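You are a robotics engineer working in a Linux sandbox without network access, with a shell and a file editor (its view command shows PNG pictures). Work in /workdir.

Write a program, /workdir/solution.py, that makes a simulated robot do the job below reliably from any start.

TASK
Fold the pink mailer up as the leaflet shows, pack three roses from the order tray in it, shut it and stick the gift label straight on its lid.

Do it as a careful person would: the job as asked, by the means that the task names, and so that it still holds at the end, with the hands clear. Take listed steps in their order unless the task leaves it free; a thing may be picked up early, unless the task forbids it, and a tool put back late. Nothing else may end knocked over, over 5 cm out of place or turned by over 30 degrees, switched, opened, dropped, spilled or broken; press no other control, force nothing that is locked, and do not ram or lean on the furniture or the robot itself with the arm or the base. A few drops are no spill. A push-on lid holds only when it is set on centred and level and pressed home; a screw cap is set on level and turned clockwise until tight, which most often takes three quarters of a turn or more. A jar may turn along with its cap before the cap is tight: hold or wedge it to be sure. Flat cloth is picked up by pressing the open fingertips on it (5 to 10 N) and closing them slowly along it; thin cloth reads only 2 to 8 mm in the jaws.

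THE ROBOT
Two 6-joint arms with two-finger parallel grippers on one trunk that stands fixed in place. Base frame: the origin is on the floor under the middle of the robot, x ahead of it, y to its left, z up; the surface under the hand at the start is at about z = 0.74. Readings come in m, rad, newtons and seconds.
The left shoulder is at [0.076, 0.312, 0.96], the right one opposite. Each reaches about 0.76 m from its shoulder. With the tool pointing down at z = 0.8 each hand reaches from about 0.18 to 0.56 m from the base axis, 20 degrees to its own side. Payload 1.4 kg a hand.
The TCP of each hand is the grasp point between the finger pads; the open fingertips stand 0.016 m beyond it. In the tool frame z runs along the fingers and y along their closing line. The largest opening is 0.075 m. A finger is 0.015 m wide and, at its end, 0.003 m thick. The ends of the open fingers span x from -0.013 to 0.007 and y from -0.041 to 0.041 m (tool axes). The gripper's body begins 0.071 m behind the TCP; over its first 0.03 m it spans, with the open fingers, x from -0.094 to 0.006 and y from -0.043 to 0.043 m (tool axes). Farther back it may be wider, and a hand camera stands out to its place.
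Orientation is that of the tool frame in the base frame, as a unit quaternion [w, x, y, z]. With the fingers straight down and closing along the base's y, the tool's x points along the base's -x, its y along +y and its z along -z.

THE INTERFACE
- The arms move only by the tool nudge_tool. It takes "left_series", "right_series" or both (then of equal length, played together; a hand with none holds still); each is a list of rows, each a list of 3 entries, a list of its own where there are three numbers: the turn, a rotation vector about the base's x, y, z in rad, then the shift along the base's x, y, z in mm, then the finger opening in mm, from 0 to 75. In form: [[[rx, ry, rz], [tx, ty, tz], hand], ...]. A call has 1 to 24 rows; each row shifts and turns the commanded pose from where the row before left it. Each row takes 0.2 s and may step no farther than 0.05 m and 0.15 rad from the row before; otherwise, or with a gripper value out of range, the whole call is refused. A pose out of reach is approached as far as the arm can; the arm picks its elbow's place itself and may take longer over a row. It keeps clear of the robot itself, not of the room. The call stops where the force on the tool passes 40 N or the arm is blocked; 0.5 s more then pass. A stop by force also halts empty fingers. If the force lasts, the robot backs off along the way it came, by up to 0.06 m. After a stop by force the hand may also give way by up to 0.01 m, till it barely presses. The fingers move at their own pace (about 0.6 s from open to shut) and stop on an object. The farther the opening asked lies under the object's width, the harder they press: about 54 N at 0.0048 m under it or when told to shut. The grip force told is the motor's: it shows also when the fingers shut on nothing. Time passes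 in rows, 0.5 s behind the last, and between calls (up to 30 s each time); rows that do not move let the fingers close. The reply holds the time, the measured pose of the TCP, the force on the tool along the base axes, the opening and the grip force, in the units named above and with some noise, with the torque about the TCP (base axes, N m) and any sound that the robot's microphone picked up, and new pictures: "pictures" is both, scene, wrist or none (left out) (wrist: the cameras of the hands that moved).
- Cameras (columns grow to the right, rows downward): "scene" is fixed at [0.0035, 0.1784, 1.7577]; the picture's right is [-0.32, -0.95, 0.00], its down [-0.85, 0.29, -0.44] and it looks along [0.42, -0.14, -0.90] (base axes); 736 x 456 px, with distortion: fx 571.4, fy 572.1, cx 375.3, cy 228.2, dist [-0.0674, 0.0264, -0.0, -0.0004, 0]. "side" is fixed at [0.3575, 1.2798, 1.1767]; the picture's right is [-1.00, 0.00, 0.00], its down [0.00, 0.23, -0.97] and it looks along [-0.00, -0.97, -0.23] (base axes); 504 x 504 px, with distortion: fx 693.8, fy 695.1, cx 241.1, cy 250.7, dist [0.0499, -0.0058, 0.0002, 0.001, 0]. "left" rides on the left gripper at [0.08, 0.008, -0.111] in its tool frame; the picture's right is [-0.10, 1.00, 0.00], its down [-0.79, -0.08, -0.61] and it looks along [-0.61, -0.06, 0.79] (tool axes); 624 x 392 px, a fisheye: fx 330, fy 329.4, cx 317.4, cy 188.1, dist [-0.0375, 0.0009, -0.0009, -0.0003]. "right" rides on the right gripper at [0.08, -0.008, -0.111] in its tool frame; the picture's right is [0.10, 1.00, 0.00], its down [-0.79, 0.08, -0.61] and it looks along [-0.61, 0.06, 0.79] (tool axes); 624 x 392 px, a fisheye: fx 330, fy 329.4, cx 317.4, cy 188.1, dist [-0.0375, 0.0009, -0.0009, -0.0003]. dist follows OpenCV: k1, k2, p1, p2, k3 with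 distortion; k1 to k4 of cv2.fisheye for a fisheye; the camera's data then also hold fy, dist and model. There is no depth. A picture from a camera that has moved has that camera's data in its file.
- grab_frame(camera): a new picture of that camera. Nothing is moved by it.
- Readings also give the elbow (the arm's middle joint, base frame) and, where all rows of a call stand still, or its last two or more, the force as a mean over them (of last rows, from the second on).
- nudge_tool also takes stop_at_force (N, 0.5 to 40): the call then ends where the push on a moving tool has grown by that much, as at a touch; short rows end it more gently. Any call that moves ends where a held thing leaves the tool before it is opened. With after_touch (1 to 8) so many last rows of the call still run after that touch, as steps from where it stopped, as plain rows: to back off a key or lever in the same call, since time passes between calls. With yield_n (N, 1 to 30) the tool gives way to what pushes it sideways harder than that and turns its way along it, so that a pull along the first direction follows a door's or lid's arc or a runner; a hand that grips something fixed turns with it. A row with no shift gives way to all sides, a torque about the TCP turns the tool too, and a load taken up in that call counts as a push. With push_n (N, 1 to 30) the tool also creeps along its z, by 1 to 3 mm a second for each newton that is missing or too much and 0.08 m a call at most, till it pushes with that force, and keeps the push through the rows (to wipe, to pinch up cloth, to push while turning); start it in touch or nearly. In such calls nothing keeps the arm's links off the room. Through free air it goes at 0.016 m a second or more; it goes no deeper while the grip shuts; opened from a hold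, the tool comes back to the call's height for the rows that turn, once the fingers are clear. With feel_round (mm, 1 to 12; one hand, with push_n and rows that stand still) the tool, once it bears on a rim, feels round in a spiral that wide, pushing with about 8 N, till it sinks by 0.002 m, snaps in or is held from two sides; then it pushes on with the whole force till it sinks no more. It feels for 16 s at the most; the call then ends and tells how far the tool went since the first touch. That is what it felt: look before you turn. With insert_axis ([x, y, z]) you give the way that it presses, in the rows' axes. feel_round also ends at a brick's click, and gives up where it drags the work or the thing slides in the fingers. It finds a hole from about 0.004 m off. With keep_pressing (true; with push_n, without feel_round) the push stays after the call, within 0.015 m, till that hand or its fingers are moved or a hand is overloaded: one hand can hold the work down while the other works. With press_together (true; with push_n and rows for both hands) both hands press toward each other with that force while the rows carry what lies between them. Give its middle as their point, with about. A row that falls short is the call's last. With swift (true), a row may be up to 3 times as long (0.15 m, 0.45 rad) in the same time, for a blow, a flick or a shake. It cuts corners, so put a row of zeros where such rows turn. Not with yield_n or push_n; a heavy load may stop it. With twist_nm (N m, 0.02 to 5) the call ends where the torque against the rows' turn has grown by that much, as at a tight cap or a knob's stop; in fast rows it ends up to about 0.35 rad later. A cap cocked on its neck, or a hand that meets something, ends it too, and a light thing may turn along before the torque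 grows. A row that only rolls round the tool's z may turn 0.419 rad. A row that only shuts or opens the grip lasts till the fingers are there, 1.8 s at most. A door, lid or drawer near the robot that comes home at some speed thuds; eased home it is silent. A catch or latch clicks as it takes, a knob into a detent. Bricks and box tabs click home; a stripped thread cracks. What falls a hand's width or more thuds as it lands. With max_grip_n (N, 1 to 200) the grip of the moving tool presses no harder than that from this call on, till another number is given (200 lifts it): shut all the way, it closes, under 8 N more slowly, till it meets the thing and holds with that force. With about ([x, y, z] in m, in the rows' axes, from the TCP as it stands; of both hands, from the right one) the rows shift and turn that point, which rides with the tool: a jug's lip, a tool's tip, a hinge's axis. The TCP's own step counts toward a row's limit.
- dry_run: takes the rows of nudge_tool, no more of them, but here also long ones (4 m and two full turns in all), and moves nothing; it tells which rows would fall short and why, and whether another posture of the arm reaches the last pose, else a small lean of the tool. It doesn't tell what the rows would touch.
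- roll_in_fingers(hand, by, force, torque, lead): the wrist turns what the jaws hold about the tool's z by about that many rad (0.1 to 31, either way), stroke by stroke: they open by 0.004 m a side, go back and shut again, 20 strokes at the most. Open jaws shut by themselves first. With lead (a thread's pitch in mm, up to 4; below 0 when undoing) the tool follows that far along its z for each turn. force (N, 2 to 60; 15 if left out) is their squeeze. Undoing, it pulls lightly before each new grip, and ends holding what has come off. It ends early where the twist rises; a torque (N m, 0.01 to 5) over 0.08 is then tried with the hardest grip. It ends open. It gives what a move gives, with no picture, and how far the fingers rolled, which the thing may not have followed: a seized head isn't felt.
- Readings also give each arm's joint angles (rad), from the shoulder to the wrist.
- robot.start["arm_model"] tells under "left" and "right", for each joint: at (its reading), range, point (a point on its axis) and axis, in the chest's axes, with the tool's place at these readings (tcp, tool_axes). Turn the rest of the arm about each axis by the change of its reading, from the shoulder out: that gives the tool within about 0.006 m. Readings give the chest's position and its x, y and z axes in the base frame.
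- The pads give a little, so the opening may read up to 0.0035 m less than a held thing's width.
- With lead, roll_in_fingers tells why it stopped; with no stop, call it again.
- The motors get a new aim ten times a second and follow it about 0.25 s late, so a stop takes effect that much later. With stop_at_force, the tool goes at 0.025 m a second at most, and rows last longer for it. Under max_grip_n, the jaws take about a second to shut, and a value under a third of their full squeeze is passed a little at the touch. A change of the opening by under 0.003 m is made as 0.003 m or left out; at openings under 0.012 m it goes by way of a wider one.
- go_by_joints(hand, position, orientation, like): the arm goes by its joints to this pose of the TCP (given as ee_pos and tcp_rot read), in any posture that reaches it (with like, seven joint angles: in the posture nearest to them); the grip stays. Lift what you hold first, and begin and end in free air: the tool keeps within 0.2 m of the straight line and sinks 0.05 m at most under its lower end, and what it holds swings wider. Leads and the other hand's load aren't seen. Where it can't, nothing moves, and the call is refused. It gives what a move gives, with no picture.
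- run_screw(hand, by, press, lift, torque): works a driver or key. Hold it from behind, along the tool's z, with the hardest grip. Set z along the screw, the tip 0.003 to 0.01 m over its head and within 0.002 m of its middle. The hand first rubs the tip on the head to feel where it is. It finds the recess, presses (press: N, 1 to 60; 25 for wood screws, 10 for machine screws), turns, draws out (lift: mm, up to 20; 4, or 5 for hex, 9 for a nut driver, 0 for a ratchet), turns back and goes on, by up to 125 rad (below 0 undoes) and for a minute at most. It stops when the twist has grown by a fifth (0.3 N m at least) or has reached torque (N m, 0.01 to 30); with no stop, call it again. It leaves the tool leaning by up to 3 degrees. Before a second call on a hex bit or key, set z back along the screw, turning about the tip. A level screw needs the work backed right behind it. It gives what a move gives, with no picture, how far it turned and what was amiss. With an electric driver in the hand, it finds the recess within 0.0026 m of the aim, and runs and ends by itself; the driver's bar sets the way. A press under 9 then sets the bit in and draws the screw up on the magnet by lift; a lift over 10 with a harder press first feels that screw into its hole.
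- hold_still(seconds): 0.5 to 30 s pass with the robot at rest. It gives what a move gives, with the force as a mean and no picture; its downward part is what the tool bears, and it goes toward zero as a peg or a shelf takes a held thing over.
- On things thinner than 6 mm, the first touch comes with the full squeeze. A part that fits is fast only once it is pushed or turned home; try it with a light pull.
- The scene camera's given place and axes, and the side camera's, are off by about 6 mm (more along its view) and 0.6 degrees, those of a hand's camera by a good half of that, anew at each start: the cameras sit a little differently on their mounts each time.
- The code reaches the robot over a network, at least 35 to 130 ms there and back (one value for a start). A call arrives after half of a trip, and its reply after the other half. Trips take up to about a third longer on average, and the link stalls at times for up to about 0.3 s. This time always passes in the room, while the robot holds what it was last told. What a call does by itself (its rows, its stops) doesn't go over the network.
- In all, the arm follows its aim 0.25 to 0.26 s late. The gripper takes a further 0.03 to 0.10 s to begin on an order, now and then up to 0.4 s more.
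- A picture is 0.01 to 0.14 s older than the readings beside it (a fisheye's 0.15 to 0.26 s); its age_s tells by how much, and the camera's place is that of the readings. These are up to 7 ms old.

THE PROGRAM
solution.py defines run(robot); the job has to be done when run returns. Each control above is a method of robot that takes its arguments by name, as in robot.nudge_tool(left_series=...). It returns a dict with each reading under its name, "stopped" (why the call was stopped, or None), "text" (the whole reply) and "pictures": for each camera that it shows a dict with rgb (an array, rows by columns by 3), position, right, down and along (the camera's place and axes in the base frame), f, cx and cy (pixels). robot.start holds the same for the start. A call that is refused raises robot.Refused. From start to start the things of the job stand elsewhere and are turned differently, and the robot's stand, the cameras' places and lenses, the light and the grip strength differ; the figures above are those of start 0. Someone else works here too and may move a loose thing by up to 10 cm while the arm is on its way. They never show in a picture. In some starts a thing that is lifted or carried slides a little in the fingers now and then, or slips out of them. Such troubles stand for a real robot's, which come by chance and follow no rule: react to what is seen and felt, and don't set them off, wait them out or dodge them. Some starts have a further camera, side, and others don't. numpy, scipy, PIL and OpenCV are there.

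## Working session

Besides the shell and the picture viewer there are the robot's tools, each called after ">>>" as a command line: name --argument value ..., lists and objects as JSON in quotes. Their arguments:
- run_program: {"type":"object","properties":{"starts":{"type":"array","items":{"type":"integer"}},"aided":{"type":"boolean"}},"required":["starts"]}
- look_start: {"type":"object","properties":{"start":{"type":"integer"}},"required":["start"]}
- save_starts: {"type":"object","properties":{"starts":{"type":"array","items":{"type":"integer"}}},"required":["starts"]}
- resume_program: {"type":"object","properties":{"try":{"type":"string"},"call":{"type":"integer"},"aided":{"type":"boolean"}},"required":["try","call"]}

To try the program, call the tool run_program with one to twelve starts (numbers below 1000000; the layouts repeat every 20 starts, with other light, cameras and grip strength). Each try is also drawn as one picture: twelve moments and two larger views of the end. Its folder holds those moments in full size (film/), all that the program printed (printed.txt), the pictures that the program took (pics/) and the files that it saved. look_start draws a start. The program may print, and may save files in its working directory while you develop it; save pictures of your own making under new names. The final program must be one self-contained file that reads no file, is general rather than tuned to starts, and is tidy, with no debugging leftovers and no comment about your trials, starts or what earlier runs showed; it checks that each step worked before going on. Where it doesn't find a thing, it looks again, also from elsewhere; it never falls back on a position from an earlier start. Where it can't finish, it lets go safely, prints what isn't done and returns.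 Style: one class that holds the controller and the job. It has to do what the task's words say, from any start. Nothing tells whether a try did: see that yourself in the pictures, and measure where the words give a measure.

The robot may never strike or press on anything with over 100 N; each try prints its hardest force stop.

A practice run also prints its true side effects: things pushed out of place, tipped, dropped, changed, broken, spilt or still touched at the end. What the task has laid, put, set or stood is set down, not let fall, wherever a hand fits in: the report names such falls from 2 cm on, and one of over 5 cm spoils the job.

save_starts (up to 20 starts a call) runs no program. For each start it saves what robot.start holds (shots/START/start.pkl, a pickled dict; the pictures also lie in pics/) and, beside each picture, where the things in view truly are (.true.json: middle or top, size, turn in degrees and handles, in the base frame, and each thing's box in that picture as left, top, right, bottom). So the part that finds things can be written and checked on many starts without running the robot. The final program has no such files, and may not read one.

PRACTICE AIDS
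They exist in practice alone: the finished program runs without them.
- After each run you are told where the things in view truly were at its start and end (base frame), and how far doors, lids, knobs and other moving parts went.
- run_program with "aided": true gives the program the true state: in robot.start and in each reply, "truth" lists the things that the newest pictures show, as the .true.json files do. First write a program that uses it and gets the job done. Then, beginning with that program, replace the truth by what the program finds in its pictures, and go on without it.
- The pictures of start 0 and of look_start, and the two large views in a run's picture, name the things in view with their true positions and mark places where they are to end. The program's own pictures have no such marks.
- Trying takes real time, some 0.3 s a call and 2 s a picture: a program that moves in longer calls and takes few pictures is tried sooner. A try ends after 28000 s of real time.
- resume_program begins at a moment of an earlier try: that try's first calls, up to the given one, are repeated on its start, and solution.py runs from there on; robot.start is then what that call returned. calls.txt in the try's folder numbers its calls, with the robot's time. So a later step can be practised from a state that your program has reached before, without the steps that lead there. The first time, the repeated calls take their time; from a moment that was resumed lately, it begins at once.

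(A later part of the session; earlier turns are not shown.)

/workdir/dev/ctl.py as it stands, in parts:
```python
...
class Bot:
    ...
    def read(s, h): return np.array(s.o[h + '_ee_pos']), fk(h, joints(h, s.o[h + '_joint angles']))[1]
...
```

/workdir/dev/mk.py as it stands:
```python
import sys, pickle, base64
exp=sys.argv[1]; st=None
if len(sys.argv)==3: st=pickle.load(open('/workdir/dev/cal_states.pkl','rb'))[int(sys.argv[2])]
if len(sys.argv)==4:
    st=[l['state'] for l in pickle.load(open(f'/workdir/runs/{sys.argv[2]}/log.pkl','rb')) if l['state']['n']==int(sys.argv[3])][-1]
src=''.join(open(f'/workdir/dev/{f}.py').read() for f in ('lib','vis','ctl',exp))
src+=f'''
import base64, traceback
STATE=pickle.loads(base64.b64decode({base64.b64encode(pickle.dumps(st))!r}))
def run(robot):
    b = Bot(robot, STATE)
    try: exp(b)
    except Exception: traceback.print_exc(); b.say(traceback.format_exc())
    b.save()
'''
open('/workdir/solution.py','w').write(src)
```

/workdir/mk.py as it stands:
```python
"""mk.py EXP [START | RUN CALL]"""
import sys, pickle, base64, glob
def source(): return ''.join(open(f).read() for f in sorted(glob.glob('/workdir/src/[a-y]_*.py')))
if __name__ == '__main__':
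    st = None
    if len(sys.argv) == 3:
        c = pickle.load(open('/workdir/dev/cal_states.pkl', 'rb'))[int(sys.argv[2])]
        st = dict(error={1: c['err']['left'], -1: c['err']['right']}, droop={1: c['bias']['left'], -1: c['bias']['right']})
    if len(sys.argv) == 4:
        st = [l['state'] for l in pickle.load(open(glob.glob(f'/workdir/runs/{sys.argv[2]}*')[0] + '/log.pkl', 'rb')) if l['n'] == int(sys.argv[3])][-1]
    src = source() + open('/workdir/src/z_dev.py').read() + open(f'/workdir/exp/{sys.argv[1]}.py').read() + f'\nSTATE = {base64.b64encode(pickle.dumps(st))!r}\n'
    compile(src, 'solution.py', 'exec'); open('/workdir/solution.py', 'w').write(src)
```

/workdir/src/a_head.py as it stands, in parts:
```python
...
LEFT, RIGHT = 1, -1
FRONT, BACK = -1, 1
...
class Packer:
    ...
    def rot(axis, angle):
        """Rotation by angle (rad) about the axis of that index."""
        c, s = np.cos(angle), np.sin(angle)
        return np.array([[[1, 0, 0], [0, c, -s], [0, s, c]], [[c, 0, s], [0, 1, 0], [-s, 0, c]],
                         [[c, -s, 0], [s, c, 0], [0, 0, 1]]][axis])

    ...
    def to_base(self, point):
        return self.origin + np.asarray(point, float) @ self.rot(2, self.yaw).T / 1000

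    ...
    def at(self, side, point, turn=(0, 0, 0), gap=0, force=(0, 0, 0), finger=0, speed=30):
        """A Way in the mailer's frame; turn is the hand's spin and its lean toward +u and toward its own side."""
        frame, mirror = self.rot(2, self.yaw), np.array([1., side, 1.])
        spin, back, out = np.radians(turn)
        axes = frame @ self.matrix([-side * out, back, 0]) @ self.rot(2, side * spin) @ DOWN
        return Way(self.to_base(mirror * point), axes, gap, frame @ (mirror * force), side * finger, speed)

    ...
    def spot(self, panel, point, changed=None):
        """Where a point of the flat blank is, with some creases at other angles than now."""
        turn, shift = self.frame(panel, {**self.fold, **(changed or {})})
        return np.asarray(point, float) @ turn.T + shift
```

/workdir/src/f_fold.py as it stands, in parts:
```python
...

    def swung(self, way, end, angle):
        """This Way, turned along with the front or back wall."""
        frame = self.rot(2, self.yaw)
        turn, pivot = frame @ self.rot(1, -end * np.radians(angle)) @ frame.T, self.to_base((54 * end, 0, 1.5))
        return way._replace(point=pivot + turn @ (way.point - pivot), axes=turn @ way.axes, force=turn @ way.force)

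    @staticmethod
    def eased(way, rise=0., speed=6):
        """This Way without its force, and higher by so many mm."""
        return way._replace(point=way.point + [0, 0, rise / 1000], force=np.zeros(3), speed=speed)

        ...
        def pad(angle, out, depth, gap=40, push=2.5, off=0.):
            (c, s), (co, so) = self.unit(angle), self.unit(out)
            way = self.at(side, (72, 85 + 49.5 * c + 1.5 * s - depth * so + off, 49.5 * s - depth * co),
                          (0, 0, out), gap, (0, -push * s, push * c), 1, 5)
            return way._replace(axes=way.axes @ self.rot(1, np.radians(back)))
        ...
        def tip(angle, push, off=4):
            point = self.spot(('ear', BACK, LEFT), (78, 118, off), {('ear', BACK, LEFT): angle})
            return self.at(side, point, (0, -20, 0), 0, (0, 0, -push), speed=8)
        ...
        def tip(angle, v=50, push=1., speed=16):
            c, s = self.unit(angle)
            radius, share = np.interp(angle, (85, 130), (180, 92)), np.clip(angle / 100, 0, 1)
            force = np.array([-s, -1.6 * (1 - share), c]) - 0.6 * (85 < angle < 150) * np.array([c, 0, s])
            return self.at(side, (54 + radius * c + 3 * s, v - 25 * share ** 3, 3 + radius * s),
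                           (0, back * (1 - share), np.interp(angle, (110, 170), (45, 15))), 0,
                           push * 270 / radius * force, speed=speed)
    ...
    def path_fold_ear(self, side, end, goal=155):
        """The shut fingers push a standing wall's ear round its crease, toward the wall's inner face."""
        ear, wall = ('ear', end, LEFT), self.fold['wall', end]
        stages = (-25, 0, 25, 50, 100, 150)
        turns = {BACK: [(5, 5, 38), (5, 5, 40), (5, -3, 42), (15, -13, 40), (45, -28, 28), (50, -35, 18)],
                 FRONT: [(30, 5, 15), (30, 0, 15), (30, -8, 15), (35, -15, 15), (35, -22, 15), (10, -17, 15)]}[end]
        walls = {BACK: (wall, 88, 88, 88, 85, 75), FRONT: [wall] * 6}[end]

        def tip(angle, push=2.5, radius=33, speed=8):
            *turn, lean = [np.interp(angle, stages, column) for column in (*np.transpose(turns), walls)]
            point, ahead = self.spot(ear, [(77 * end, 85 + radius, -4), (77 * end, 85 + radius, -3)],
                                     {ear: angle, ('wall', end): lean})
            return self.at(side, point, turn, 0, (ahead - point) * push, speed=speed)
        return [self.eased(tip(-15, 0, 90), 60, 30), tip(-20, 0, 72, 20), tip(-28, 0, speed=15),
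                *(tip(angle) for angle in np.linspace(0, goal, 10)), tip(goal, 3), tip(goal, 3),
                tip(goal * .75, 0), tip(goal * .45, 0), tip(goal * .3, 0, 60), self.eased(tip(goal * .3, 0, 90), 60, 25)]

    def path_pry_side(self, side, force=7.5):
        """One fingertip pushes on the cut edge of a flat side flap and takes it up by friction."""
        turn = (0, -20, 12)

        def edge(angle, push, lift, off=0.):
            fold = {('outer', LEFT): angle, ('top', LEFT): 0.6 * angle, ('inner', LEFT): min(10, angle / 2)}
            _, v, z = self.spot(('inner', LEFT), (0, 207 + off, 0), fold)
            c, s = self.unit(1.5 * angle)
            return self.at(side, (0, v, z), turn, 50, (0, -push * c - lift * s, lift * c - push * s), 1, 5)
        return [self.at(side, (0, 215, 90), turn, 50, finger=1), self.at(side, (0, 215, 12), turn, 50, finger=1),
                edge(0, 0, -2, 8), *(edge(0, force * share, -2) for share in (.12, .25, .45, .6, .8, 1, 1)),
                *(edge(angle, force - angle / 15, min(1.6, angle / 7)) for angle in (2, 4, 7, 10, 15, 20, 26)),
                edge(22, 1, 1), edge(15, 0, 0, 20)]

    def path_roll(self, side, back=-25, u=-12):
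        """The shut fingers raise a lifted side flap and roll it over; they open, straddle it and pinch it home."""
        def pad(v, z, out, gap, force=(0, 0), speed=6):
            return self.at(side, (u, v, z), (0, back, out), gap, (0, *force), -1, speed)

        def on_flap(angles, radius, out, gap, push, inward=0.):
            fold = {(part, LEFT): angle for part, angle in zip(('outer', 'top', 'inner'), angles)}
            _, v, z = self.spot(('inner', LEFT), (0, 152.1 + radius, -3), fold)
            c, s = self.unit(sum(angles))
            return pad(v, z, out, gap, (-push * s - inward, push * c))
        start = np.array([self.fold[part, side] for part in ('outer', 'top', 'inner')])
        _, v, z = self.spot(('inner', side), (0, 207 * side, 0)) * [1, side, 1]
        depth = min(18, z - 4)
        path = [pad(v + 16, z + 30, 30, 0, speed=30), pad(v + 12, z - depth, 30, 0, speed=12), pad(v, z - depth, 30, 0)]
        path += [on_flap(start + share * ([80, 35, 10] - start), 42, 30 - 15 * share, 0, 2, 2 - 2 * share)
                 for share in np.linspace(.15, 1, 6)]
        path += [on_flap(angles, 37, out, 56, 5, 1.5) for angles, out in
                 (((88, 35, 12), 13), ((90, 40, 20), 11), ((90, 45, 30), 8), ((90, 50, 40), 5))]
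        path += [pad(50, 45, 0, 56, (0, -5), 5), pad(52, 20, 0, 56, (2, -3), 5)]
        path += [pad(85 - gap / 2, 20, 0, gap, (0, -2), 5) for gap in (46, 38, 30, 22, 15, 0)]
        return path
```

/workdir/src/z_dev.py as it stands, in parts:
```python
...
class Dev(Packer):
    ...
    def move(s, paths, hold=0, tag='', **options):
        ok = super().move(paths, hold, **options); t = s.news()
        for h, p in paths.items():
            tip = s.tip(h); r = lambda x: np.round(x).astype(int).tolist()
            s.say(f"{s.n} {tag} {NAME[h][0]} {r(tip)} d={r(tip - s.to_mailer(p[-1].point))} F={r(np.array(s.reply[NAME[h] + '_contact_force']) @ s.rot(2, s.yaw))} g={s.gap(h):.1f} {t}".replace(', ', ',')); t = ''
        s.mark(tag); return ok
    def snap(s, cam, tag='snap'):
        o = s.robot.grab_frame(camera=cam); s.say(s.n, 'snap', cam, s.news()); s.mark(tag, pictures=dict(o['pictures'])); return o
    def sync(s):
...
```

>>> resume_program --try "033_start5" --call 37 --aided true

```text
start 5: the program ran to its end; ended at 121 s after 9 calls; force stops 0; side effects: gift mailer front is still touched; picture: runs/034_start5/film.png
truly, at the start (base frame, m): pink mailer middle [0.375, -0.074, 0.741], turned -93.0 degrees; rose middle [0.431, 0.299, 0.769], turned -173.0 degrees; pink mailer inside top [0.379, -0.075, 0.743], turned -93.0 degrees; rose middle [0.396, 0.232, 0.769], turned 117.0 degrees; rose middle [0.507, 0.288, 0.769], turned -103.0 degrees; gift label middle [0.42, -0.405, 0.815], turned -66.0 degrees; pink mailer front wall middle [0.293, -0.07, 0.741], turned to -0.0 degrees (shut 90.0, open 0.0); pink mailer right front ear middle [0.288, -0.178, 0.741], turned to -0.0 degrees (shut 90.0, open 0.0); pink mailer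 right outer wall middle [0.369, -0.191, 0.741], turned to 0.0 degrees (shut 90.0, open 0.0); pink mailer right wall top middle [0.367, -0.223, 0.741], turned to -0.0 degrees (shut 90.0, open 0.0); pink mailer right inner wall middle [0.365, -0.254, 0.741], turned to -0.0 degrees (shut 90.0, open 0.0); pink mailer back wall middle [0.458, -0.079, 0.741], turned to -0.0 degrees (shut 90.0, open 0.0); pink mailer right back ear middle [0.45, -0.187, 0.741], turned to 0.0 degrees (shut 90.0, open 0.0); pink mailer left front ear middle [0.3, 0.038, 0.741], turned to -0.0 degrees (shut 90.0, open 0.0); pink mailer left outer wall middle [0.381, 0.043, 0.741], turned to 0.0 degrees (shut 90.0, open 0.0); pink mailer left wall top middle [0.383, 0.074, 0.741], turned to -0.0 degrees (shut 90.0, open 0.0)
truly, at the end (base frame, m): pink mailer middle [0.371, -0.076, 0.741], turned -93.0 degrees; rose middle [0.431, 0.299, 0.769], turned -173.0 degrees; pink mailer inside top [0.375, -0.076, 0.743], turned -93.0 degrees; rose middle [0.396, 0.232, 0.769], turned 117.0 degrees; rose middle [0.507, 0.288, 0.769], turned -103.0 degrees; gift label middle [0.42, -0.405, 0.815], turned -66.0 degrees; pink mailer right front ear middle [0.312, -0.182, 0.769], turned to 0.0 degrees (shut 90.0, open 0.0); pink mailer front wall middle [0.317, -0.074, 0.77], turned to 90.5 degrees (shut 90.0, open 0.0); pink mailer right outer wall middle [0.365, -0.193, 0.742], turned to 0.9 degrees (shut 90.0, open 0.0); pink mailer right wall top middle [0.364, -0.225, 0.742], turned to 1.2 degrees (shut 90.0, open 0.0); pink mailer left lid wing middle [0.452, 0.018, 0.849], turned to -0.0 degrees (shut 90.0, open 0.0); pink mailer right back ear middle [0.426, -0.187, 0.768], turned to -0.2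 degrees (shut 90.0, open 0.0); pink mailer back wall middle [0.431, -0.079, 0.77], turned to 77.6 degrees (shut 90.0, open 0.0); pink mailer left front ear middle [0.323, 0.035, 0.769], turned to 1.3 degrees (shut 90.0, open 0.0); pink mailer right inner wall middle [0.363, -0.256, 0.744], turned to 1.2 degrees (shut 90.0, open 0.0); pink mailer left back ear middle [0.428, 0.029, 0.77], turned to 17.4 degrees (shut 90.0, open 0.0)
truly, parts that move: pink mailer front wall turns from 90 (shut) to 0 (open) degrees: -0 at the start, -0.1 to 90.5 on the way, 90.5 at the end; pink mailer right front ear turns from 90 (shut) to 0 (open) degrees: -0 at the start, -0 to -0 on the way, 0 at the end; pink mailer right outer wall turns from 90 (shut) to 0 (open) degrees: 0 at the start, 0 to 0.9 on the way, 0.9 at the end; pink mailer right wall top turns from 90 (shut) to 0 (open) degrees: -0 at the start, -0 to 1.3 on the way, 1.2 at the end; pink mailer right inner wall turns from 90 (shut) to 0 (open) degrees: -0 at the start, -0 to 1.3 on the way, 1.2 at the end; pink mailer back wall turns from 90 (shut) to 0 (open) degrees: -0 at the start, -0 to 81.1 on the way, 77.6 at the end; pink mailer right back ear turns from 90 (shut) to 0 (open) degrees: 0 at the start, -0.3 to 0 on the way, -0.2 at the end; pink mailer left front ear turns from 90 (shut) to 0 (open) degrees: -0 at the start, -0 to 1.4 on the way, 1.3 at the end
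```

```bash
cd /workdir && ./lg
```

```text
/workdir/runs/034_start5
38 ear in l [78,113,18] d=[-2,1,0] F=[4,0,-1] g=0.0 box=(0,0,0,0)
39 e3 l [49,121,19] d=[-11,3,-6] F=[6,-1,-2] g=0.0 bw=83 l=0 lbe=25
40 e4 l [29,122,18] d=[-21,4,-7] F=[5,0,-2] g=0.0 bw=85 l=-2 lbe=44
41 e5 l [13,118,19] d=[-28,3,-6] F=[3,1,-3] g=0.0 lbe=52
42 e6 l [6,106,21] d=[-26,-4,-4] F=[3,1,-2] g=0.0 bw=83 lbe=23
43 e7 l [9,96,26] d=[-18,-6,0] F=[3,0,-2] g=0.0 
44 e8 l [11,85,28] d=[-13,-8,2] F=[3,-1,-2] g=0.0 bw=81 l=2
45 ear160 l [55,54,40] d=[13,-3,11] F=[-2,2,1] g=0.0 bw=78 l=1
46 ear out l [-6,151,134] d=[0,0,-3] F=[-1,0,-3] g=0.0 lbe=17
```

```bash
cd /workdir && python3 - <<'EOF'
p='/workdir/src/f_fold.py'; t=open(p).read()
t=t.replace("def tip(angle, push=2.5, radius=33, speed=8):","def tip(angle, push=0.3, radius=34, speed=8):").replace("tip(goal, 3), tip(goal, 3),","tip(goal, 1.5), tip(goal, 1.5),")
t=t.replace("42, 30 - 15 * share, 0, 2, 2 - 2 * share)","42, 30 - 15 * share, 0, 1, 1.5 - 1.5 * share)").replace("on_flap(angles, 37, out, 56, 5, 1.5)","on_flap(angles, 37, out, 56, 3, 1)")
open(p,'w').write(t)
EOF
python3 mk.py x11 033 37
```

```text
(no output)
```

>>> resume_program --try "033_start5" --call 37 --aided true

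```text
start 5: the program ran to its end; ended at 168 s after 27 calls; force stops 0; side effects: gift mailer front is still touched; gift mailer left side is still touched; gift mailer left inner is still touched; picture: runs/035_start5/film.png
truly, at the start (base frame, m): pink mailer middle [0.375, -0.074, 0.741], turned -93.0 degrees; rose middle [0.431, 0.299, 0.769], turned -173.0 degrees; pink mailer inside top [0.379, -0.075, 0.743], turned -93.0 degrees; rose middle [0.396, 0.232, 0.769], turned 117.0 degrees; rose middle [0.507, 0.288, 0.769], turned -103.0 degrees; gift label middle [0.42, -0.405, 0.815], turned -66.0 degrees; pink mailer front wall middle [0.293, -0.07, 0.741], turned to -0.0 degrees (shut 90.0, open 0.0); pink mailer right front ear middle [0.288, -0.178, 0.741], turned to -0.0 degrees (shut 90.0, open 0.0); pink mailer right outer wall middle [0.369, -0.191, 0.741], turned to 0.0 degrees (shut 90.0, open 0.0); pink mailer right wall top middle [0.367, -0.223, 0.741], turned to -0.0 degrees (shut 90.0, open 0.0); pink mailer right inner wall middle [0.365, -0.254, 0.741], turned to -0.0 degrees (shut 90.0, open 0.0); pink mailer back wall middle [0.458, -0.079, 0.741], turned to -0.0 degrees (shut 90.0, open 0.0); pink mailer right back ear middle [0.45, -0.187, 0.741], turned to 0.0 degrees (shut 90.0, open 0.0); pink mailer left front ear middle [0.3, 0.038, 0.741], turned to -0.0 degrees (shut 90.0, open 0.0); pink mailer left outer wall middle [0.381, 0.043, 0.741], turned to 0.0 degrees (shut 90.0, open 0.0); pink mailer left wall top middle [0.383, 0.074, 0.741], turned to -0.0 degrees (shut 90.0, open 0.0)
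truly, at the end (base frame, m): pink mailer middle [0.372, -0.076, 0.742], turned -93.0 degrees; rose middle [0.431, 0.299, 0.769], turned -173.0 degrees; pink mailer inside top [0.376, -0.076, 0.743], turned -93.0 degrees; rose middle [0.396, 0.232, 0.769], turned 117.0 degrees; rose middle [0.507, 0.288, 0.769], turned -103.0 degrees; gift label middle [0.42, -0.405, 0.815], turned -66.0 degrees; pink mailer left front ear middle [0.347, 0.01, 0.768], turned to 89.9 degrees (shut 90.0, open 0.0); pink mailer left inner wall middle [0.377, 0.005, 0.775], turned to 124.7 degrees (shut 90.0, open 0.0); pink mailer left outer wall middle [0.377, 0.012, 0.77], turned to 90.5 degrees (shut 90.0, open 0.0); pink mailer left wall top middle [0.377, 0.009, 0.801], turned to 52.8 degrees (shut 90.0, open 0.0); pink mailer right front ear middle [0.314, -0.182, 0.769], turned to 0.0 degrees (shut 90.0, open 0.0); pink mailer left back ear middle [0.417, 0.007, 0.775], turned to 90.0 degrees (shut 90.0, open 0.0); pink mailer front wall middle [0.319, -0.074, 0.77], turned to 90.8 degrees (shut 90.0, open 0.0); pink mailer right outer wall middle [0.367, -0.193, 0.742], turned to 0.8 degrees (shut 90.0, open 0.0); pink mailer right wall top middle [0.365, -0.225, 0.742], turned to 1.2 degrees (shut 90.0, open 0.0); pink mailer back wall middle [0.436, -0.079, 0.769], turned to 70.6 degrees (shut 90.0, open 0.0)
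truly, parts that move: pink mailer front wall turns from 90 (shut) to 0 (open) degrees: -0 at the start, -0.1 to 90.8 on the way, 90.8 at the end; pink mailer right front ear turns from 90 (shut) to 0 (open) degrees: -0 at the start, -0 to -0 on the way, 0 at the end; pink mailer right outer wall turns from 90 (shut) to 0 (open) degrees: 0 at the start, 0 to 0.9 on the way, 0.8 at the end; pink mailer right wall top turns from 90 (shut) to 0 (open) degrees: -0 at the start, -0 to 1.3 on the way, 1.2 at the end; pink mailer right inner wall turns from 90 (shut) to 0 (open) degrees: -0 at the start, -0 to 1.3 on the way, 1.2 at the end; pink mailer back wall turns from 90 (shut) to 0 (open) degrees: -0 at the start, -0 to 74.8 on the way, 70.6 at the end; pink mailer right back ear turns from 90 (shut) to 0 (open) degrees: 0 at the start, -0.3 to 0 on the way, -0.2 at the end; pink mailer left front ear turns from 90 (shut) to 0 (open) degrees: -0 at the start, -0 to 166.1 on the way, 89.9 at the end
```

```bash
cd /workdir && ./lg
```

```text
/workdir/runs/035_start5
38 ear in l [79,113,20] d=[-1,1,2] F=[4,0,0] g=0.0 box=(0,0,0,0)
39 e3 l [59,121,20] d=[-2,2,-4] F=[6,-1,-2] g=0.0 bw=81 l=-1 lbe=11
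40 e4 l [45,124,20] d=[-5,5,-4] F=[5,0,-1] g=0.0 bw=87 l=-4 lbe=28
41 e5 l [36,121,21] d=[-5,5,-4] F=[4,0,-3] g=0.0 lbe=40
42 e6 l [22,116,20] d=[-9,5,-5] F=[3,2,-2] g=0.0 lbe=57
43 e7 l [17,107,21] d=[-9,4,-5] F=[3,1,-2] g=0.0 lbe=70
44 e8 l [13,98,21] d=[-9,5,-6] F=[3,0,-1] g=0.0 lbe=83
45 ear160 l [42,59,30] d=[1,2,1] F=[-3,3,1] g=0.0 bw=70 l=1 lbe=147
46 ear out l [-7,151,133] d=[0,0,-4] F=[0,0,-3] g=0.0 l=2 lbe=76
47 ear in l [-77,118,27] d=[-3,6,2] F=[-3,5,2] g=0.0 bw=69 fw=91 lfe=2
48 ear90 l [-31,101,19] d=[-11,8,-5] F=[-3,3,3] g=0.0 lfe=64
49 ear160 l [-31,56,26] d=[3,0,1] F=[-1,3,1] g=0.0 bw=70 fw=90 lfe=166
50 ear out l [7,150,130] d=[0,-1,-4] F=[0,-1,-3] g=0.0 box=(0,0,1,0) fw=91 l=1 lfe=87
51 snap side 
52  l [-6,218,10] d=[-6,3,-2] F=[1,1,1] g=49.8 box=(0,0,0,0) bw=72
54 pry l [2,161,73] d=[2,-19,0] F=[0,3,-3] g=50.0 box=(2,-3,-2,0) l=-3 liw=11 low=35 lwt=15
55 free l [-5,215,55] d=[-5,1,-2] F=[2,-1,-2] g=49.8 bw=70 liw=1 low=12 lwt=3
56 roll3 l [-15,206,10] d=[-3,2,0] F=[-2,2,2] g=0.0 box=(0,0,0,0)
57 roll6 l [-10,145,87] d=[2,-5,1] F=[1,1,-4] g=0.0 bw=72 liw=8 low=52 lwt=11
58 roll9 l [-11,79,100] d=[1,4,-1] F=[-4,4,0] g=0.0 box=(0,0,1,0) bw=69 l=2 lbe=91 lfe=90 liw=7 low=90
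59 roll11 l [-13,49,87] d=[-1,-5,1] F=[-2,3,2] g=55.8 lbe=95 liw=14 lwt=46
60 roll13 l [-12,42,67] d=[0,-4,0] F=[-2,4,1] g=55.9 l=3 lbe=100 liw=26 lwt=61
61 roll15 l [-12,47,26] d=[0,-5,6] F=[-1,-2,8] g=56.1 bw=70 lbe=90 liw=97 low=89 lwt=42
62 roll18 l [-10,57,20] d=[2,-13,0] F=[4,-7,1] g=34.2 box=(-1,3,1,0) lbe=89 liw=113 low=90 lwt=35
63 roll22 l [-10,82,18] d=[2,-3,-2] F=[2,-2,0] g=9.5 lbe=90 liw=125 lwt=52
64 snap side bw=71
```

```bash
cd /workdir && cat >> src/f_fold.py <<'EOF'

    def path_right_wall(self, side, goal=102):
        """The shut fingers reach behind a wing and push the standing lid and back wall forward."""
        def tip(angle, v=108, speed=12):
            return self.at(side, self.spot('lid', (175, v, -4), {('wall', BACK): angle}), (0, 0, 45), speed=speed)
        start = self.fold['wall', BACK] - 12
        return [tip(start + 20, 165, 30), tip(start, 160, 25), tip(start, speed=20), tip(90), tip(goal, speed=6),
                tip(goal), tip(78, speed=8), tip(78, 165, 20)]
EOF
cat > exp/x11.py <<'EOF'
class Exp(Dev):
    def exp(s):
        h = LEFT; o = RIGHT; W = ('wall', BACK)
        def go(h, *P, **k):
            if not s.go(h, *P, pictures='wrist', **k): raise RuntimeError
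        s.sync(); P = s.path_right_wall(h); go(h, *P[:6], tag='nudge'); go(h, *P[6:])
        P = s.path_pry_side(h); go(h, *P[:2]); go(h, *P[2:-2], tag='pry'); go(h, *P[-2:], tag='free'); s.sync()
        P = s.path_roll(h)
        for a, b in ((0, 3), (3, 6), (6, 9), (9, 11), (11, 13), (13, 14), (14, 15), (15, 18), (18, 22)):
            go(h, *P[a:b], tag='roll%d' % b)
        s.snap('side')
EOF
python3 mk.py x11 035 51
```

```text
(no output)
```

>>> resume_program --try "035_start5" --call 51 --aided true

```text
start 5: the program ran to its end; ended at 176 s after 16 calls; force stops 0; side effects: gift mailer front is still touched; gift mailer left front ear is still touched; picture: runs/036_start5/film.png
truly, at the start (base frame, m): pink mailer middle [0.375, -0.074, 0.741], turned -93.0 degrees; rose middle [0.431, 0.299, 0.769], turned -173.0 degrees; pink mailer inside top [0.379, -0.075, 0.743], turned -93.0 degrees; rose middle [0.396, 0.232, 0.769], turned 117.0 degrees; rose middle [0.507, 0.288, 0.769], turned -103.0 degrees; gift label middle [0.42, -0.405, 0.815], turned -66.0 degrees; pink mailer front wall middle [0.293, -0.07, 0.741], turned to -0.0 degrees (shut 90.0, open 0.0); pink mailer right front ear middle [0.288, -0.178, 0.741], turned to -0.0 degrees (shut 90.0, open 0.0); pink mailer right outer wall middle [0.369, -0.191, 0.741], turned to 0.0 degrees (shut 90.0, open 0.0); pink mailer right wall top middle [0.367, -0.223, 0.741], turned to -0.0 degrees (shut 90.0, open 0.0); pink mailer right inner wall middle [0.365, -0.254, 0.741], turned to -0.0 degrees (shut 90.0, open 0.0); pink mailer back wall middle [0.458, -0.079, 0.741], turned to -0.0 degrees (shut 90.0, open 0.0); pink mailer right back ear middle [0.45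, -0.187, 0.741], turned to 0.0 degrees (shut 90.0, open 0.0); pink mailer left front ear middle [0.3, 0.038, 0.741], turned to -0.0 degrees (shut 90.0, open 0.0); pink mailer left outer wall middle [0.381, 0.043, 0.741], turned to 0.0 degrees (shut 90.0, open 0.0); pink mailer left wall top middle [0.383, 0.074, 0.741], turned to -0.0 degrees (shut 90.0, open 0.0)
truly, at the end (base frame, m): pink mailer middle [0.374, -0.077, 0.742], turned -93.0 degrees; rose middle [0.431, 0.299, 0.769], turned -173.0 degrees; pink mailer inside top [0.378, -0.077, 0.743], turned -93.0 degrees; rose middle [0.396, 0.232, 0.769], turned 117.0 degrees; rose middle [0.507, 0.288, 0.769], turned -103.0 degrees; gift label middle [0.42, -0.405, 0.815], turned -66.0 degrees; pink mailer left front ear middle [0.348, 0.01, 0.769], turned to 90.2 degrees (shut 90.0, open 0.0); pink mailer left outer wall middle [0.38, 0.04, 0.743], turned to 0.3 degrees (shut 90.0, open 0.0); pink mailer right front ear middle [0.314, -0.182, 0.769], turned to 0.0 degrees (shut 90.0, open 0.0); pink mailer front wall middle [0.32, -0.074, 0.77], turned to 90.3 degrees (shut 90.0, open 0.0); pink mailer left back ear middle [0.412, 0.012, 0.772], turned to 76.0 degrees (shut 90.0, open 0.0); pink mailer left wall top middle [0.382, 0.072, 0.743], turned to 1.2 degrees (shut 90.0, open 0.0); pink mailer right outer wall middle [0.367, -0.194, 0.742], turned to 0.8 degrees (shut 90.0, open 0.0); pink mailer left inner wall middle [0.384, 0.103, 0.745], turned to 1.3 degrees (shut 90.0, open 0.0); pink mailer right wall top middle [0.365, -0.225, 0.742], turned to 1.2 degrees (shut 90.0, open 0.0); pink mailer back wall middle [0.43, -0.08, 0.77], turned to 84.4 degrees (shut 90.0, open 0.0)
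truly, parts that move: pink mailer front wall turns from 90 (shut) to 0 (open) degrees: -0 at the start, -0.1 to 90.7 on the way, 90.3 at the end; pink mailer right front ear turns from 90 (shut) to 0 (open) degrees: -0 at the start, -0 to -0 on the way, 0 at the end; pink mailer right outer wall turns from 90 (shut) to 0 (open) degrees: 0 at the start, 0 to 0.9 on the way, 0.8 at the end; pink mailer right wall top turns from 90 (shut) to 0 (open) degrees: -0 at the start, -0 to 1.3 on the way, 1.2 at the end; pink mailer right inner wall turns from 90 (shut) to 0 (open) degrees: -0 at the start, -0 to 1.3 on the way, 1.2 at the end; pink mailer back wall turns from 90 (shut) to 0 (open) degrees: -0 at the start, -0 to 92.6 on the way, 84.4 at the end; pink mailer right back ear turns from 90 (shut) to 0 (open) degrees: 0 at the start, -0.3 to 0 on the way, -0.2 at the end; pink mailer left front ear turns from 90 (shut) to 0 (open) degrees: -0 at the start, -0 to 166.1 on the way, 90.2 at the end
```

```bash
cd /workdir && ./lg
```

```text
/workdir/runs/036_start5
52 nudge l [44,111,120] d=[11,3,-1] F=[6,1,0] g=0.0 box=(0,0,0,0) bw=93 l=4 llw=12
53  l [83,164,114] d=[-1,-1,-5] F=[5,-1,-2] g=0.0 bw=85 l=2 llw=2
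54  l [-6,217,12] d=[-6,2,0] F=[0,1,2] g=49.8 bw=88
56 pry l [-1,152,74] d=[-1,-28,1] F=[0,0,-2] g=49.8 box=(1,-3,-1,0) bw=83 l=3 low=1
57 free l [-6,214,55] d=[-6,0,-1] F=[2,-1,-1] g=49.8 bw=85
58 roll3 l [-17,213,2] d=[-5,6,-2] F=[-4,5,5] g=0.0 box=(0,0,0,0)
59 roll6 l [-8,151,84] d=[4,-9,6] F=[0,1,-3] g=0.0 bw=83 liw=1 low=0 lwt=1
60 roll9 l [-13,72,100] d=[-1,-3,-1] F=[-3,3,-1] g=0.0 bw=84 l=1
61 roll11 l [-20,48,83] d=[-8,-6,-3] F=[-3,3,0] g=56.1 
62 roll13 l [-22,49,58] d=[-10,3,-9] F=[-3,5,0] g=56.1 bw=85 l=-1
63 roll14 l [-29,67,28] d=[-17,17,-17] F=[-2,4,1] g=56.1 bw=83 l=3
64 roll15 l [-24,74,9] d=[-12,22,-11] F=[-1,-2,6] g=56.1 bw=85
65 roll18 l [-22,82,10] d=[-10,12,-10] F=[3,-2,-2] g=29.9 
66 roll22 l [-21,86,11] d=[-9,1,-9] F=[1,-4,1] g=2.0 box=(2,2,0,0) bw=84 fw=90 lfe=90
67 snap side 
```

```bash
cd /workdir && python3 - <<'EOF'
p='/workdir/src/f_fold.py'; t=open(p).read()
a=t.index('    def path_pry_side'); b=t.index('    def path_roll')
t=t[:a]+t[b:]
a=t.index("        start = np.array([self.fold[part, side]"); b=t.index("        path += [on_flap(start")
t=t[:a]+'''        start = np.array([15, 0, 0])
        path = [pad(222, 70, 30, 0, speed=30), pad(215, 10, 30, 0, speed=12), pad(203, 10, 30, 0, (-1, 0)),
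                pad(202, 12, 30, 0, (-2, 0.5))]
'''+t[b:]
t=t.replace('''    def swung(self, way, end, angle):
        """This Way, turned along with the front or back wall."""
        frame = self.rot(2, self.yaw)
        turn, pivot = frame @ self.rot(1, -end * np.radians(angle)) @ frame.T, self.to_base((54 * end, 0, 1.5))
        return way._replace(point=pivot + turn @ (way.point - pivot), axes=turn @ way.axes, force=turn @ way.force)
''','''    def turned(self, way, axis, angle, pivot):
        """This Way, turned about an axis of the mailer's frame through the pivot."""
        frame = self.rot(2, self.yaw)
        turn, pivot = frame @ self.rot(axis, np.radians(angle)) @ frame.T, self.to_base(pivot)
        return way._replace(point=pivot + turn @ (way.point - pivot), axes=turn @ way.axes, force=turn @ way.force)

    def swung(self, way, end, angle):
        """This Way, turned along with the front or back wall."""
        return self.turned(way, 1, -end * angle, (54 * end, 0, 1.5))
''')
open(p,'w').write(t)
EOF
cat > exp/x11.py <<'EOF'
class Exp(Dev):
    def exp(s):
        h = LEFT; o = RIGHT; W = ('wall', BACK)
        def go(h, *P, **k):
            if not s.go(h, *P, pictures='wrist', **k): raise RuntimeError
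        s.sync(); hold = s.way[o]; P = s.path_roll(h)
        go(h, P[0])
        go(o, s.turned(hold._replace(force=hold.force * .3, speed=4), 0, 6 * h, (0, 88 * o, 0)), tag='tilt')
        go(h, *P[1:3], tag='under'); s.snap('side')
        s.move({h: [P[3]], o: [hold._replace(speed=4)]}, pictures='wrist', tag='level')
        for a, b in ((4, 7), (7, 10), (10, 12), (12, 14), (14, 15), (15, 16), (16, 19), (19, 23)):
            go(h, *P[a:b], tag='roll%d' % b)
        s.snap('side')
EOF
python3 mk.py x11 036 53
```

```text
(no output)
```

>>> resume_program --try "036_start5" --call 53 --aided true

```text
start 5: the program ran to its end; ended at 168 s after 14 calls; force stops 0; side effects: gift mailer front is still touched; gift mailer left side is still touched; gift mailer left inner is still touched; picture: runs/037_start5/film.png
truly, at the start (base frame, m): pink mailer middle [0.375, -0.074, 0.741], turned -93.0 degrees; rose middle [0.431, 0.299, 0.769], turned -173.0 degrees; pink mailer inside top [0.379, -0.075, 0.743], turned -93.0 degrees; rose middle [0.396, 0.232, 0.769], turned 117.0 degrees; rose middle [0.507, 0.288, 0.769], turned -103.0 degrees; gift label middle [0.42, -0.405, 0.815], turned -66.0 degrees; pink mailer front wall middle [0.293, -0.07, 0.741], turned to -0.0 degrees (shut 90.0, open 0.0); pink mailer right front ear middle [0.288, -0.178, 0.741], turned to -0.0 degrees (shut 90.0, open 0.0); pink mailer right outer wall middle [0.369, -0.191, 0.741], turned to 0.0 degrees (shut 90.0, open 0.0); pink mailer right wall top middle [0.367, -0.223, 0.741], turned to -0.0 degrees (shut 90.0, open 0.0); pink mailer right inner wall middle [0.365, -0.254, 0.741], turned to -0.0 degrees (shut 90.0, open 0.0); pink mailer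 back wall middle [0.458, -0.079, 0.741], turned to -0.0 degrees (shut 90.0, open 0.0); pink mailer right back ear middle [0.45, -0.187, 0.741], turned to 0.0 degrees (shut 90.0, open 0.0); pink mailer left front ear middle [0.3, 0.038, 0.741], turned to -0.0 degrees (shut 90.0, open 0.0); pink mailer left outer wall middle [0.381, 0.043, 0.741], turned to 0.0 degrees (shut 90.0, open 0.0); pink mailer left wall top middle [0.383, 0.074, 0.741], turned to -0.0 degrees (shut 90.0, open 0.0)
truly, at the end (base frame, m): pink mailer middle [0.374, -0.079, 0.742], turned -93.0 degrees; rose middle [0.431, 0.299, 0.769], turned -173.0 degrees; pink mailer inside top [0.378, -0.08, 0.743], turned -93.0 degrees; rose middle [0.396, 0.232, 0.769], turned 117.0 degrees; rose middle [0.507, 0.288, 0.769], turned -103.0 degrees; gift label middle [0.42, -0.405, 0.815], turned -66.0 degrees; pink mailer left front ear middle [0.348, 0.007, 0.769], turned to 89.5 degrees (shut 90.0, open 0.0); pink mailer left outer wall middle [0.378, 0.009, 0.77], turned to 89.9 degrees (shut 90.0, open 0.0); pink mailer left inner wall middle [0.378, 0.002, 0.773], turned to 112.0 degrees (shut 90.0, open 0.0); pink mailer left wall top middle [0.378, 0.005, 0.8], turned to 68.0 degrees (shut 90.0, open 0.0); pink mailer right front ear middle [0.314, -0.185, 0.769], turned to 0.0 degrees (shut 90.0, open 0.0); pink mailer front wall middle [0.32, -0.077, 0.77], turned to 90.3 degrees (shut 90.0, open 0.0); pink mailer left back ear middle [0.413, 0.003, 0.772], turned to 89.9 degrees (shut 90.0, open 0.0); pink mailer right outer wall middle [0.367, -0.196, 0.742], turned to 0.8 degrees (shut 90.0, open 0.0); pink mailer right wall top middle [0.366, -0.228, 0.742], turned to 1.3 degrees (shut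 90.0, open 0.0); pink mailer back wall middle [0.432, -0.083, 0.77], turned to 80.8 degrees (shut 90.0, open 0.0)
truly, parts that move: pink mailer front wall turns from 90 (shut) to 0 (open) degrees: -0 at the start, -0 to 90.7 on the way, 90.3 at the end; pink mailer right front ear turns from 90 (shut) to 0 (open) degrees: -0 at the start, -0 to -0 on the way, 0 at the end; pink mailer right outer wall turns from 90 (shut) to 0 (open) degrees: 0 at the start, 0 to 2.7 on the way, 0.8 at the end; pink mailer right wall top turns from 90 (shut) to 0 (open) degrees: -0 at the start, -0 to 1.7 on the way, 1.3 at the end; pink mailer right inner wall turns from 90 (shut) to 0 (open) degrees: -0 at the start, -0 to 1.2 on the way, 1.2 at the end; pink mailer back wall turns from 90 (shut) to 0 (open) degrees: -0 at the start, -0 to 92.6 on the way, 80.8 at the end; pink mailer right back ear turns from 90 (shut) to 0 (open) degrees: 0 at the start, -0.2 to 0 on the way, -0 at the end; pink mailer left front ear turns from 90 (shut) to 0 (open) degrees: -0 at the start, -0 to 90 on the way, 89.5 at the end
```

```bash
cd /workdir && ./lg
```

```text
/workdir/runs/037_start5
54  l [-19,223,67] d=[-7,1,-3] F=[3,1,-1] g=0.0 
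55 tilt r [-51,-53,27] d=[-1,-5,-3] F=[2,2,3] g=2.0 box=(2,-4,-1,4) fw=90 row=3 rwt=2
56 under l [-15,204,9] d=[-3,1,-1] F=[-3,3,2] g=0.0 box=(3,-4,-1,4)
57 snap side 
58 level l [-15,200,11] d=[-3,-2,-1] F=[-1,2,-4] g=0.0 box=(3,-6,-1,0) liw=4 low=8 lwt=4 row=1 rwt=1
58 level r [-51,-53,22] d=[0,-8,-3] F=[-3,-5,10] g=2.0 
59 roll7 l [-13,145,88] d=[-1,-4,1] F=[-1,2,-3] g=0.0 bw=83 l=-1 lbe=78 liw=11 low=45 lwt=14
60 roll10 l [-12,75,99] d=[0,0,-2] F=[-3,5,1] g=0.0 bw=79 l=2 lbe=90 lfe=90 liw=6 low=90 lwt=10
61 roll12 l [-13,47,88] d=[-1,-7,2] F=[-3,5,2] g=55.4 liw=14 lwt=43
62 roll14 l [-13,39,67] d=[-1,-7,-1] F=[-2,3,2] g=55.6 l=3 lbe=92 liw=26 lwt=60
63 roll15 l [-14,48,40] d=[-2,-2,-5] F=[-1,3,3] g=55.8 lbe=89 lfe=89 liw=61 low=87 lwt=71
64 roll16 l [-20,60,12] d=[-8,8,-8] F=[-1,-2,3] g=55.8 bw=81 liw=94 low=89 lwt=69
65 roll19 l [-19,67,13] d=[-7,-3,-7] F=[2,-5,-2] g=30.4 box=(3,-4,-1,0) bw=80 liw=101 lwt=67
66 roll23 l [-20,78,13] d=[-8,-7,-7] F=[1,-5,0] g=8.5 box=(3,-3,-1,0) bw=81 lbe=90 lfe=90 liw=112 low=90 lwt=68
67 snap side 
```

```bash
cd /workdir && cat > exp/x12.py <<'EOF'
class Exp(Dev):
    def exp(s):
        h = LEFT; o = RIGHT; W = ('wall', BACK)
        def go(h, *P, **k):
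            if not s.go(h, *P, pictures='wrist', **k): raise RuntimeError
        s.sync()
        def w(z, gap, f=0, u=-12): return s.at(h, (u, 85, z), (0, -25, 0), gap, (0, 0, -f), 0, 5)
        go(h, w(14, 0)); go(h, w(14, 12), hold=2, tag='loose')
        for g in (4, 8, 14):
            go(h, w(42, 12), tag='up'); go(h, w(42, 0), hold=6, max_grip_n=g, tag='grip%d' % g)
            go(h, w(40, 0, 1.5 * g), w(15, 0, 1.5 * g), tag='slide'); go(h, w(s.tip(h)[2], 0)); go(h, w(s.tip(h)[2], 12), hold=2, tag='loose')
EOF
python3 mk.py x12 037 67
```

```text
(no output)
```

>>> resume_program --try "037_start5" --call 67 --aided true

```text
start 5: the program ran to its end; ended at 195 s after 15 calls; force stops 0; side effects: gift mailer front is still touched; gift mailer left side is still touched; gift mailer left inner is still touched; picture: runs/038_start5/film.png
truly, at the start (base frame, m): pink mailer middle [0.375, -0.074, 0.741], turned -93.0 degrees; rose middle [0.431, 0.299, 0.769], turned -173.0 degrees; pink mailer inside top [0.379, -0.075, 0.743], turned -93.0 degrees; rose middle [0.396, 0.232, 0.769], turned 117.0 degrees; rose middle [0.507, 0.288, 0.769], turned -103.0 degrees; gift label middle [0.42, -0.405, 0.815], turned -66.0 degrees; pink mailer front wall middle [0.293, -0.07, 0.741], turned to -0.0 degrees (shut 90.0, open 0.0); pink mailer right front ear middle [0.288, -0.178, 0.741], turned to -0.0 degrees (shut 90.0, open 0.0); pink mailer right outer wall middle [0.369, -0.191, 0.741], turned to 0.0 degrees (shut 90.0, open 0.0); pink mailer right wall top middle [0.367, -0.223, 0.741], turned to -0.0 degrees (shut 90.0, open 0.0); pink mailer right inner wall middle [0.365, -0.254, 0.741], turned to -0.0 degrees (shut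 90.0, open 0.0); pink mailer back wall middle [0.458, -0.079, 0.741], turned to -0.0 degrees (shut 90.0, open 0.0); pink mailer right back ear middle [0.45, -0.187, 0.741], turned to 0.0 degrees (shut 90.0, open 0.0); pink mailer left front ear middle [0.3, 0.038, 0.741], turned to -0.0 degrees (shut 90.0, open 0.0); pink mailer left outer wall middle [0.381, 0.043, 0.741], turned to 0.0 degrees (shut 90.0, open 0.0); pink mailer left wall top middle [0.383, 0.074, 0.741], turned to -0.0 degrees (shut 90.0, open 0.0)
truly, at the end (base frame, m): pink mailer middle [0.374, -0.079, 0.741], turned -93.0 degrees; rose middle [0.431, 0.299, 0.769], turned -173.0 degrees; pink mailer inside top [0.378, -0.08, 0.743], turned -93.0 degrees; rose middle [0.396, 0.232, 0.769], turned 117.0 degrees; rose middle [0.507, 0.288, 0.769], turned -103.0 degrees; gift label middle [0.42, -0.405, 0.815], turned -66.0 degrees; pink mailer left front ear middle [0.349, 0.007, 0.769], turned to 89.6 degrees (shut 90.0, open 0.0); pink mailer left inner wall middle [0.379, 0.002, 0.773], turned to 113.0 degrees (shut 90.0, open 0.0); pink mailer left outer wall middle [0.38, 0.009, 0.77], turned to 90.1 degrees (shut 90.0, open 0.0); pink mailer left wall top middle [0.379, 0.005, 0.8], turned to 66.9 degrees (shut 90.0, open 0.0); pink mailer right front ear middle [0.314, -0.185, 0.769], turned to 0.0 degrees (shut 90.0, open 0.0); pink mailer front wall middle [0.321, -0.076, 0.77], turned to 90.3 degrees (shut 90.0, open 0.0); pink mailer left back ear middle [0.414, 0.004, 0.772], turned to 89.6 degrees (shut 90.0, open 0.0); pink mailer right outer wall middle [0.368, -0.196, 0.742], turned to 0.8 degrees (shut 90.0, open 0.0); pink mailer right wall top middle [0.366, -0.228, 0.742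], turned to 1.3 degrees (shut 90.0, open 0.0); pink mailer left lid wing middle [0.448, 0.014, 0.851], turned to 1.5 degrees (shut 90.0, open 0.0)
truly, parts that move: pink mailer front wall turns from 90 (shut) to 0 (open) degrees: -0 at the start, -0 to 90.7 on the way, 90.3 at the end; pink mailer right front ear turns from 90 (shut) to 0 (open) degrees: -0 at the start, -0 to -0 on the way, 0 at the end; pink mailer right outer wall turns from 90 (shut) to 0 (open) degrees: 0 at the start, 0 to 2.7 on the way, 0.8 at the end; pink mailer right wall top turns from 90 (shut) to 0 (open) degrees: -0 at the start, -0 to 1.7 on the way, 1.3 at the end; pink mailer right inner wall turns from 90 (shut) to 0 (open) degrees: -0 at the start, -0 to 1.2 on the way, 1.2 at the end; pink mailer back wall turns from 90 (shut) to 0 (open) degrees: -0 at the start, -0 to 92.6 on the way, 81.6 at the end; pink mailer right back ear turns from 90 (shut) to 0 (open) degrees: 0 at the start, -0.2 to 0 on the way, -0 at the end; pink mailer left front ear turns from 90 (shut) to 0 (open) degrees: -0 at the start, -0 to 90 on the way, 89.6 at the end
```

```bash
cd /workdir && ./lg
```

```text
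/workdir/runs/038_start5
68  l [-23,86,12] d=[-11,1,-2] F=[-6,5,4] g=8.3 box=(0,-1,0,0)
69 loose l [-18,85,13] d=[-6,0,-1] F=[-4,2,1] g=12.4 bw=82 lwt=64
70 up l [-17,85,34] d=[-5,0,-8] F=[0,-1,-4] g=11.9 bw=81 l=1 lwt=62
71 grip4 l [-17,86,34] d=[-5,1,-8] F=[0,-1,0] g=9.0 box=(0,0,0,0) liw=116 lwt=64
72 slide l [-18,85,31] d=[-6,0,16] F=[-2,1,20] g=8.5 
73  l [-17,86,32] d=[-5,1,1] F=[-3,1,-1] g=8.5 
74 loose l [-16,85,34] d=[-4,0,1] F=[0,-1,-1] g=10.0 bw=79 l=5 liw=114
75 up l [-16,86,35] d=[-4,1,-7] F=[0,-1,-4] g=10.5 liw=113 lwt=63
76 grip8 l [-15,86,35] d=[-3,1,-7] F=[1,-1,0] g=8.3 liw=116 lwt=64
77 slide l [-18,84,33] d=[-6,-1,18] F=[-3,0,27] g=8.3 bw=81 l=1
78  l [-15,86,35] d=[-3,1,3] F=[-2,1,0] g=8.3 bw=79 l=5
79 loose l [-16,86,35] d=[-4,1,0] F=[0,-1,-1] g=9.9 liw=114
80 up l [-16,86,37] d=[-4,1,-5] F=[1,-2,-4] g=10.4 lwt=63
81 grip14 l [-16,86,37] d=[-4,1,-5] F=[-1,-1,0] g=8.8 liw=116 lwt=64
   !! ["left hand out of reach, approached as far as the arm can: row 8 (row 8: the arm would meet the robot's body; short by 0.006 m and 0.0 rad)"]
82 slide l [-24,88,19] d=[-12,3,4] F=[2,-3,15] g=9.4 bw=81 l=2 liw=113 lwt=67
Traceback (most recent call last):
  File "solution.py", line 578, in run
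    try: b.exp()
         ~~~~~^^
  File "solution.py", line 591, in exp
    go(h, w(40, 0, 1.5 * g), w(15, 0, 1.5 * g), tag='slide'); go(h, w(s.tip(h)[2], 0)); go(h, w(s.tip(h)[2], 12), hold=2, tag='loose')
    ~~^^^^^^^^^^^^^^^^^^^^^^^^^^^^^^^^^^^^^^^^^^^^^^^^^^^^^^
  File "solution.py", line 585, in go
    if not s.go(h, *P, pictures='wrist', **k): raise RuntimeError
                                               ^^^^^^^^^^^^^^^^^^
RuntimeError
```

```bash
cd /workdir && python3 - <<'EOF'
p='/workdir/src/f_fold.py'; t=open(p).read()
t=t.replace("def tip(angle, v=108, speed=12):\n            return self.at(side, self.spot('lid', (175, v, -4)","def tip(angle, v=60, speed=12):\n            return self.at(side, self.spot('lid', (228, v, -4)").replace("(0, 0, 45), speed=speed)\n        start","(0, 8, 45), speed=speed)\n        start")
t=t.replace("tip(start + 20, 165, 30), tip(start, 160, 25)","tip(start + 25, 120, 30), tip(start, 110, 25)").replace("tip(78, 165, 20)","tip(78, 130, 20)").replace("goal=102","goal=100")
open(p,'w').write(t)
EOF
cat > exp/x11.py <<'EOF'
class Exp(Dev):
    def exp(s):
        h = LEFT; o = RIGHT; W = ('wall', BACK)
        def go(h, *P, **k):
            if not s.go(h, *P, pictures='wrist', **k): raise RuntimeError
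        s.sync(); P = s.path_fold_ear(h, BACK, 172)
        go(h, P[13]._replace(force=P[13].force * 1.6), hold=8, tag='more'); go(h, *P[15:], s.eased(P[-1], 50, 30), tag='ear out')
        P = s.path_fold_ear(h, FRONT); go(h, s.eased(P[0], 50, 30), *P[:15], tag='ear160'); go(h, *P[15:], s.eased(P[-1], 50, 30), tag='ear out')
        s.sync(); P = s.path_right_wall(h); go(h, *P[:6], tag='nudge'); go(h, *P[6:])
        s.sync(); hold = s.way[o]; P = s.path_roll(h)
        go(h, s.at(h, (40, 200, 160), (0, -10, 35)), P[0])
        go(o, s.turned(hold._replace(force=hold.force * .3, speed=4), 0, 7 * h, (0, 88 * o, 0)), tag='tilt')
        go(h, *P[1:3], tag='under')
        s.move({h: [P[3]], o: [hold._replace(speed=4)]}, pictures='wrist', tag='level')
        for a, b in ((4, 10), (10, 14), (14, 15)):
            go(h, *P[a:b], tag='roll%d' % b)
        s.sync()
        def w(v, z, out, f): return s.at(h, (-10, v, z), (0, -23, out), 56, (0, *f), -1, 4)
        go(h, w(64, 38, -2, (2, -3)), tag='a'); go(h, w(73, 28, -4, (3, -4)), tag='b'); go(h, w(79, 20, -5, (4, -5)), tag='c'); go(h, w(81, 14, -5, (7, -7)), tag='d')
        go(h, w(76, 20, -5, (0, 0)), w(65, 20, -5, (0, 0)), tag='off')
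        s.snap('side')
EOF
python3 mk.py x11 035 45
```

```text
(no output)
```

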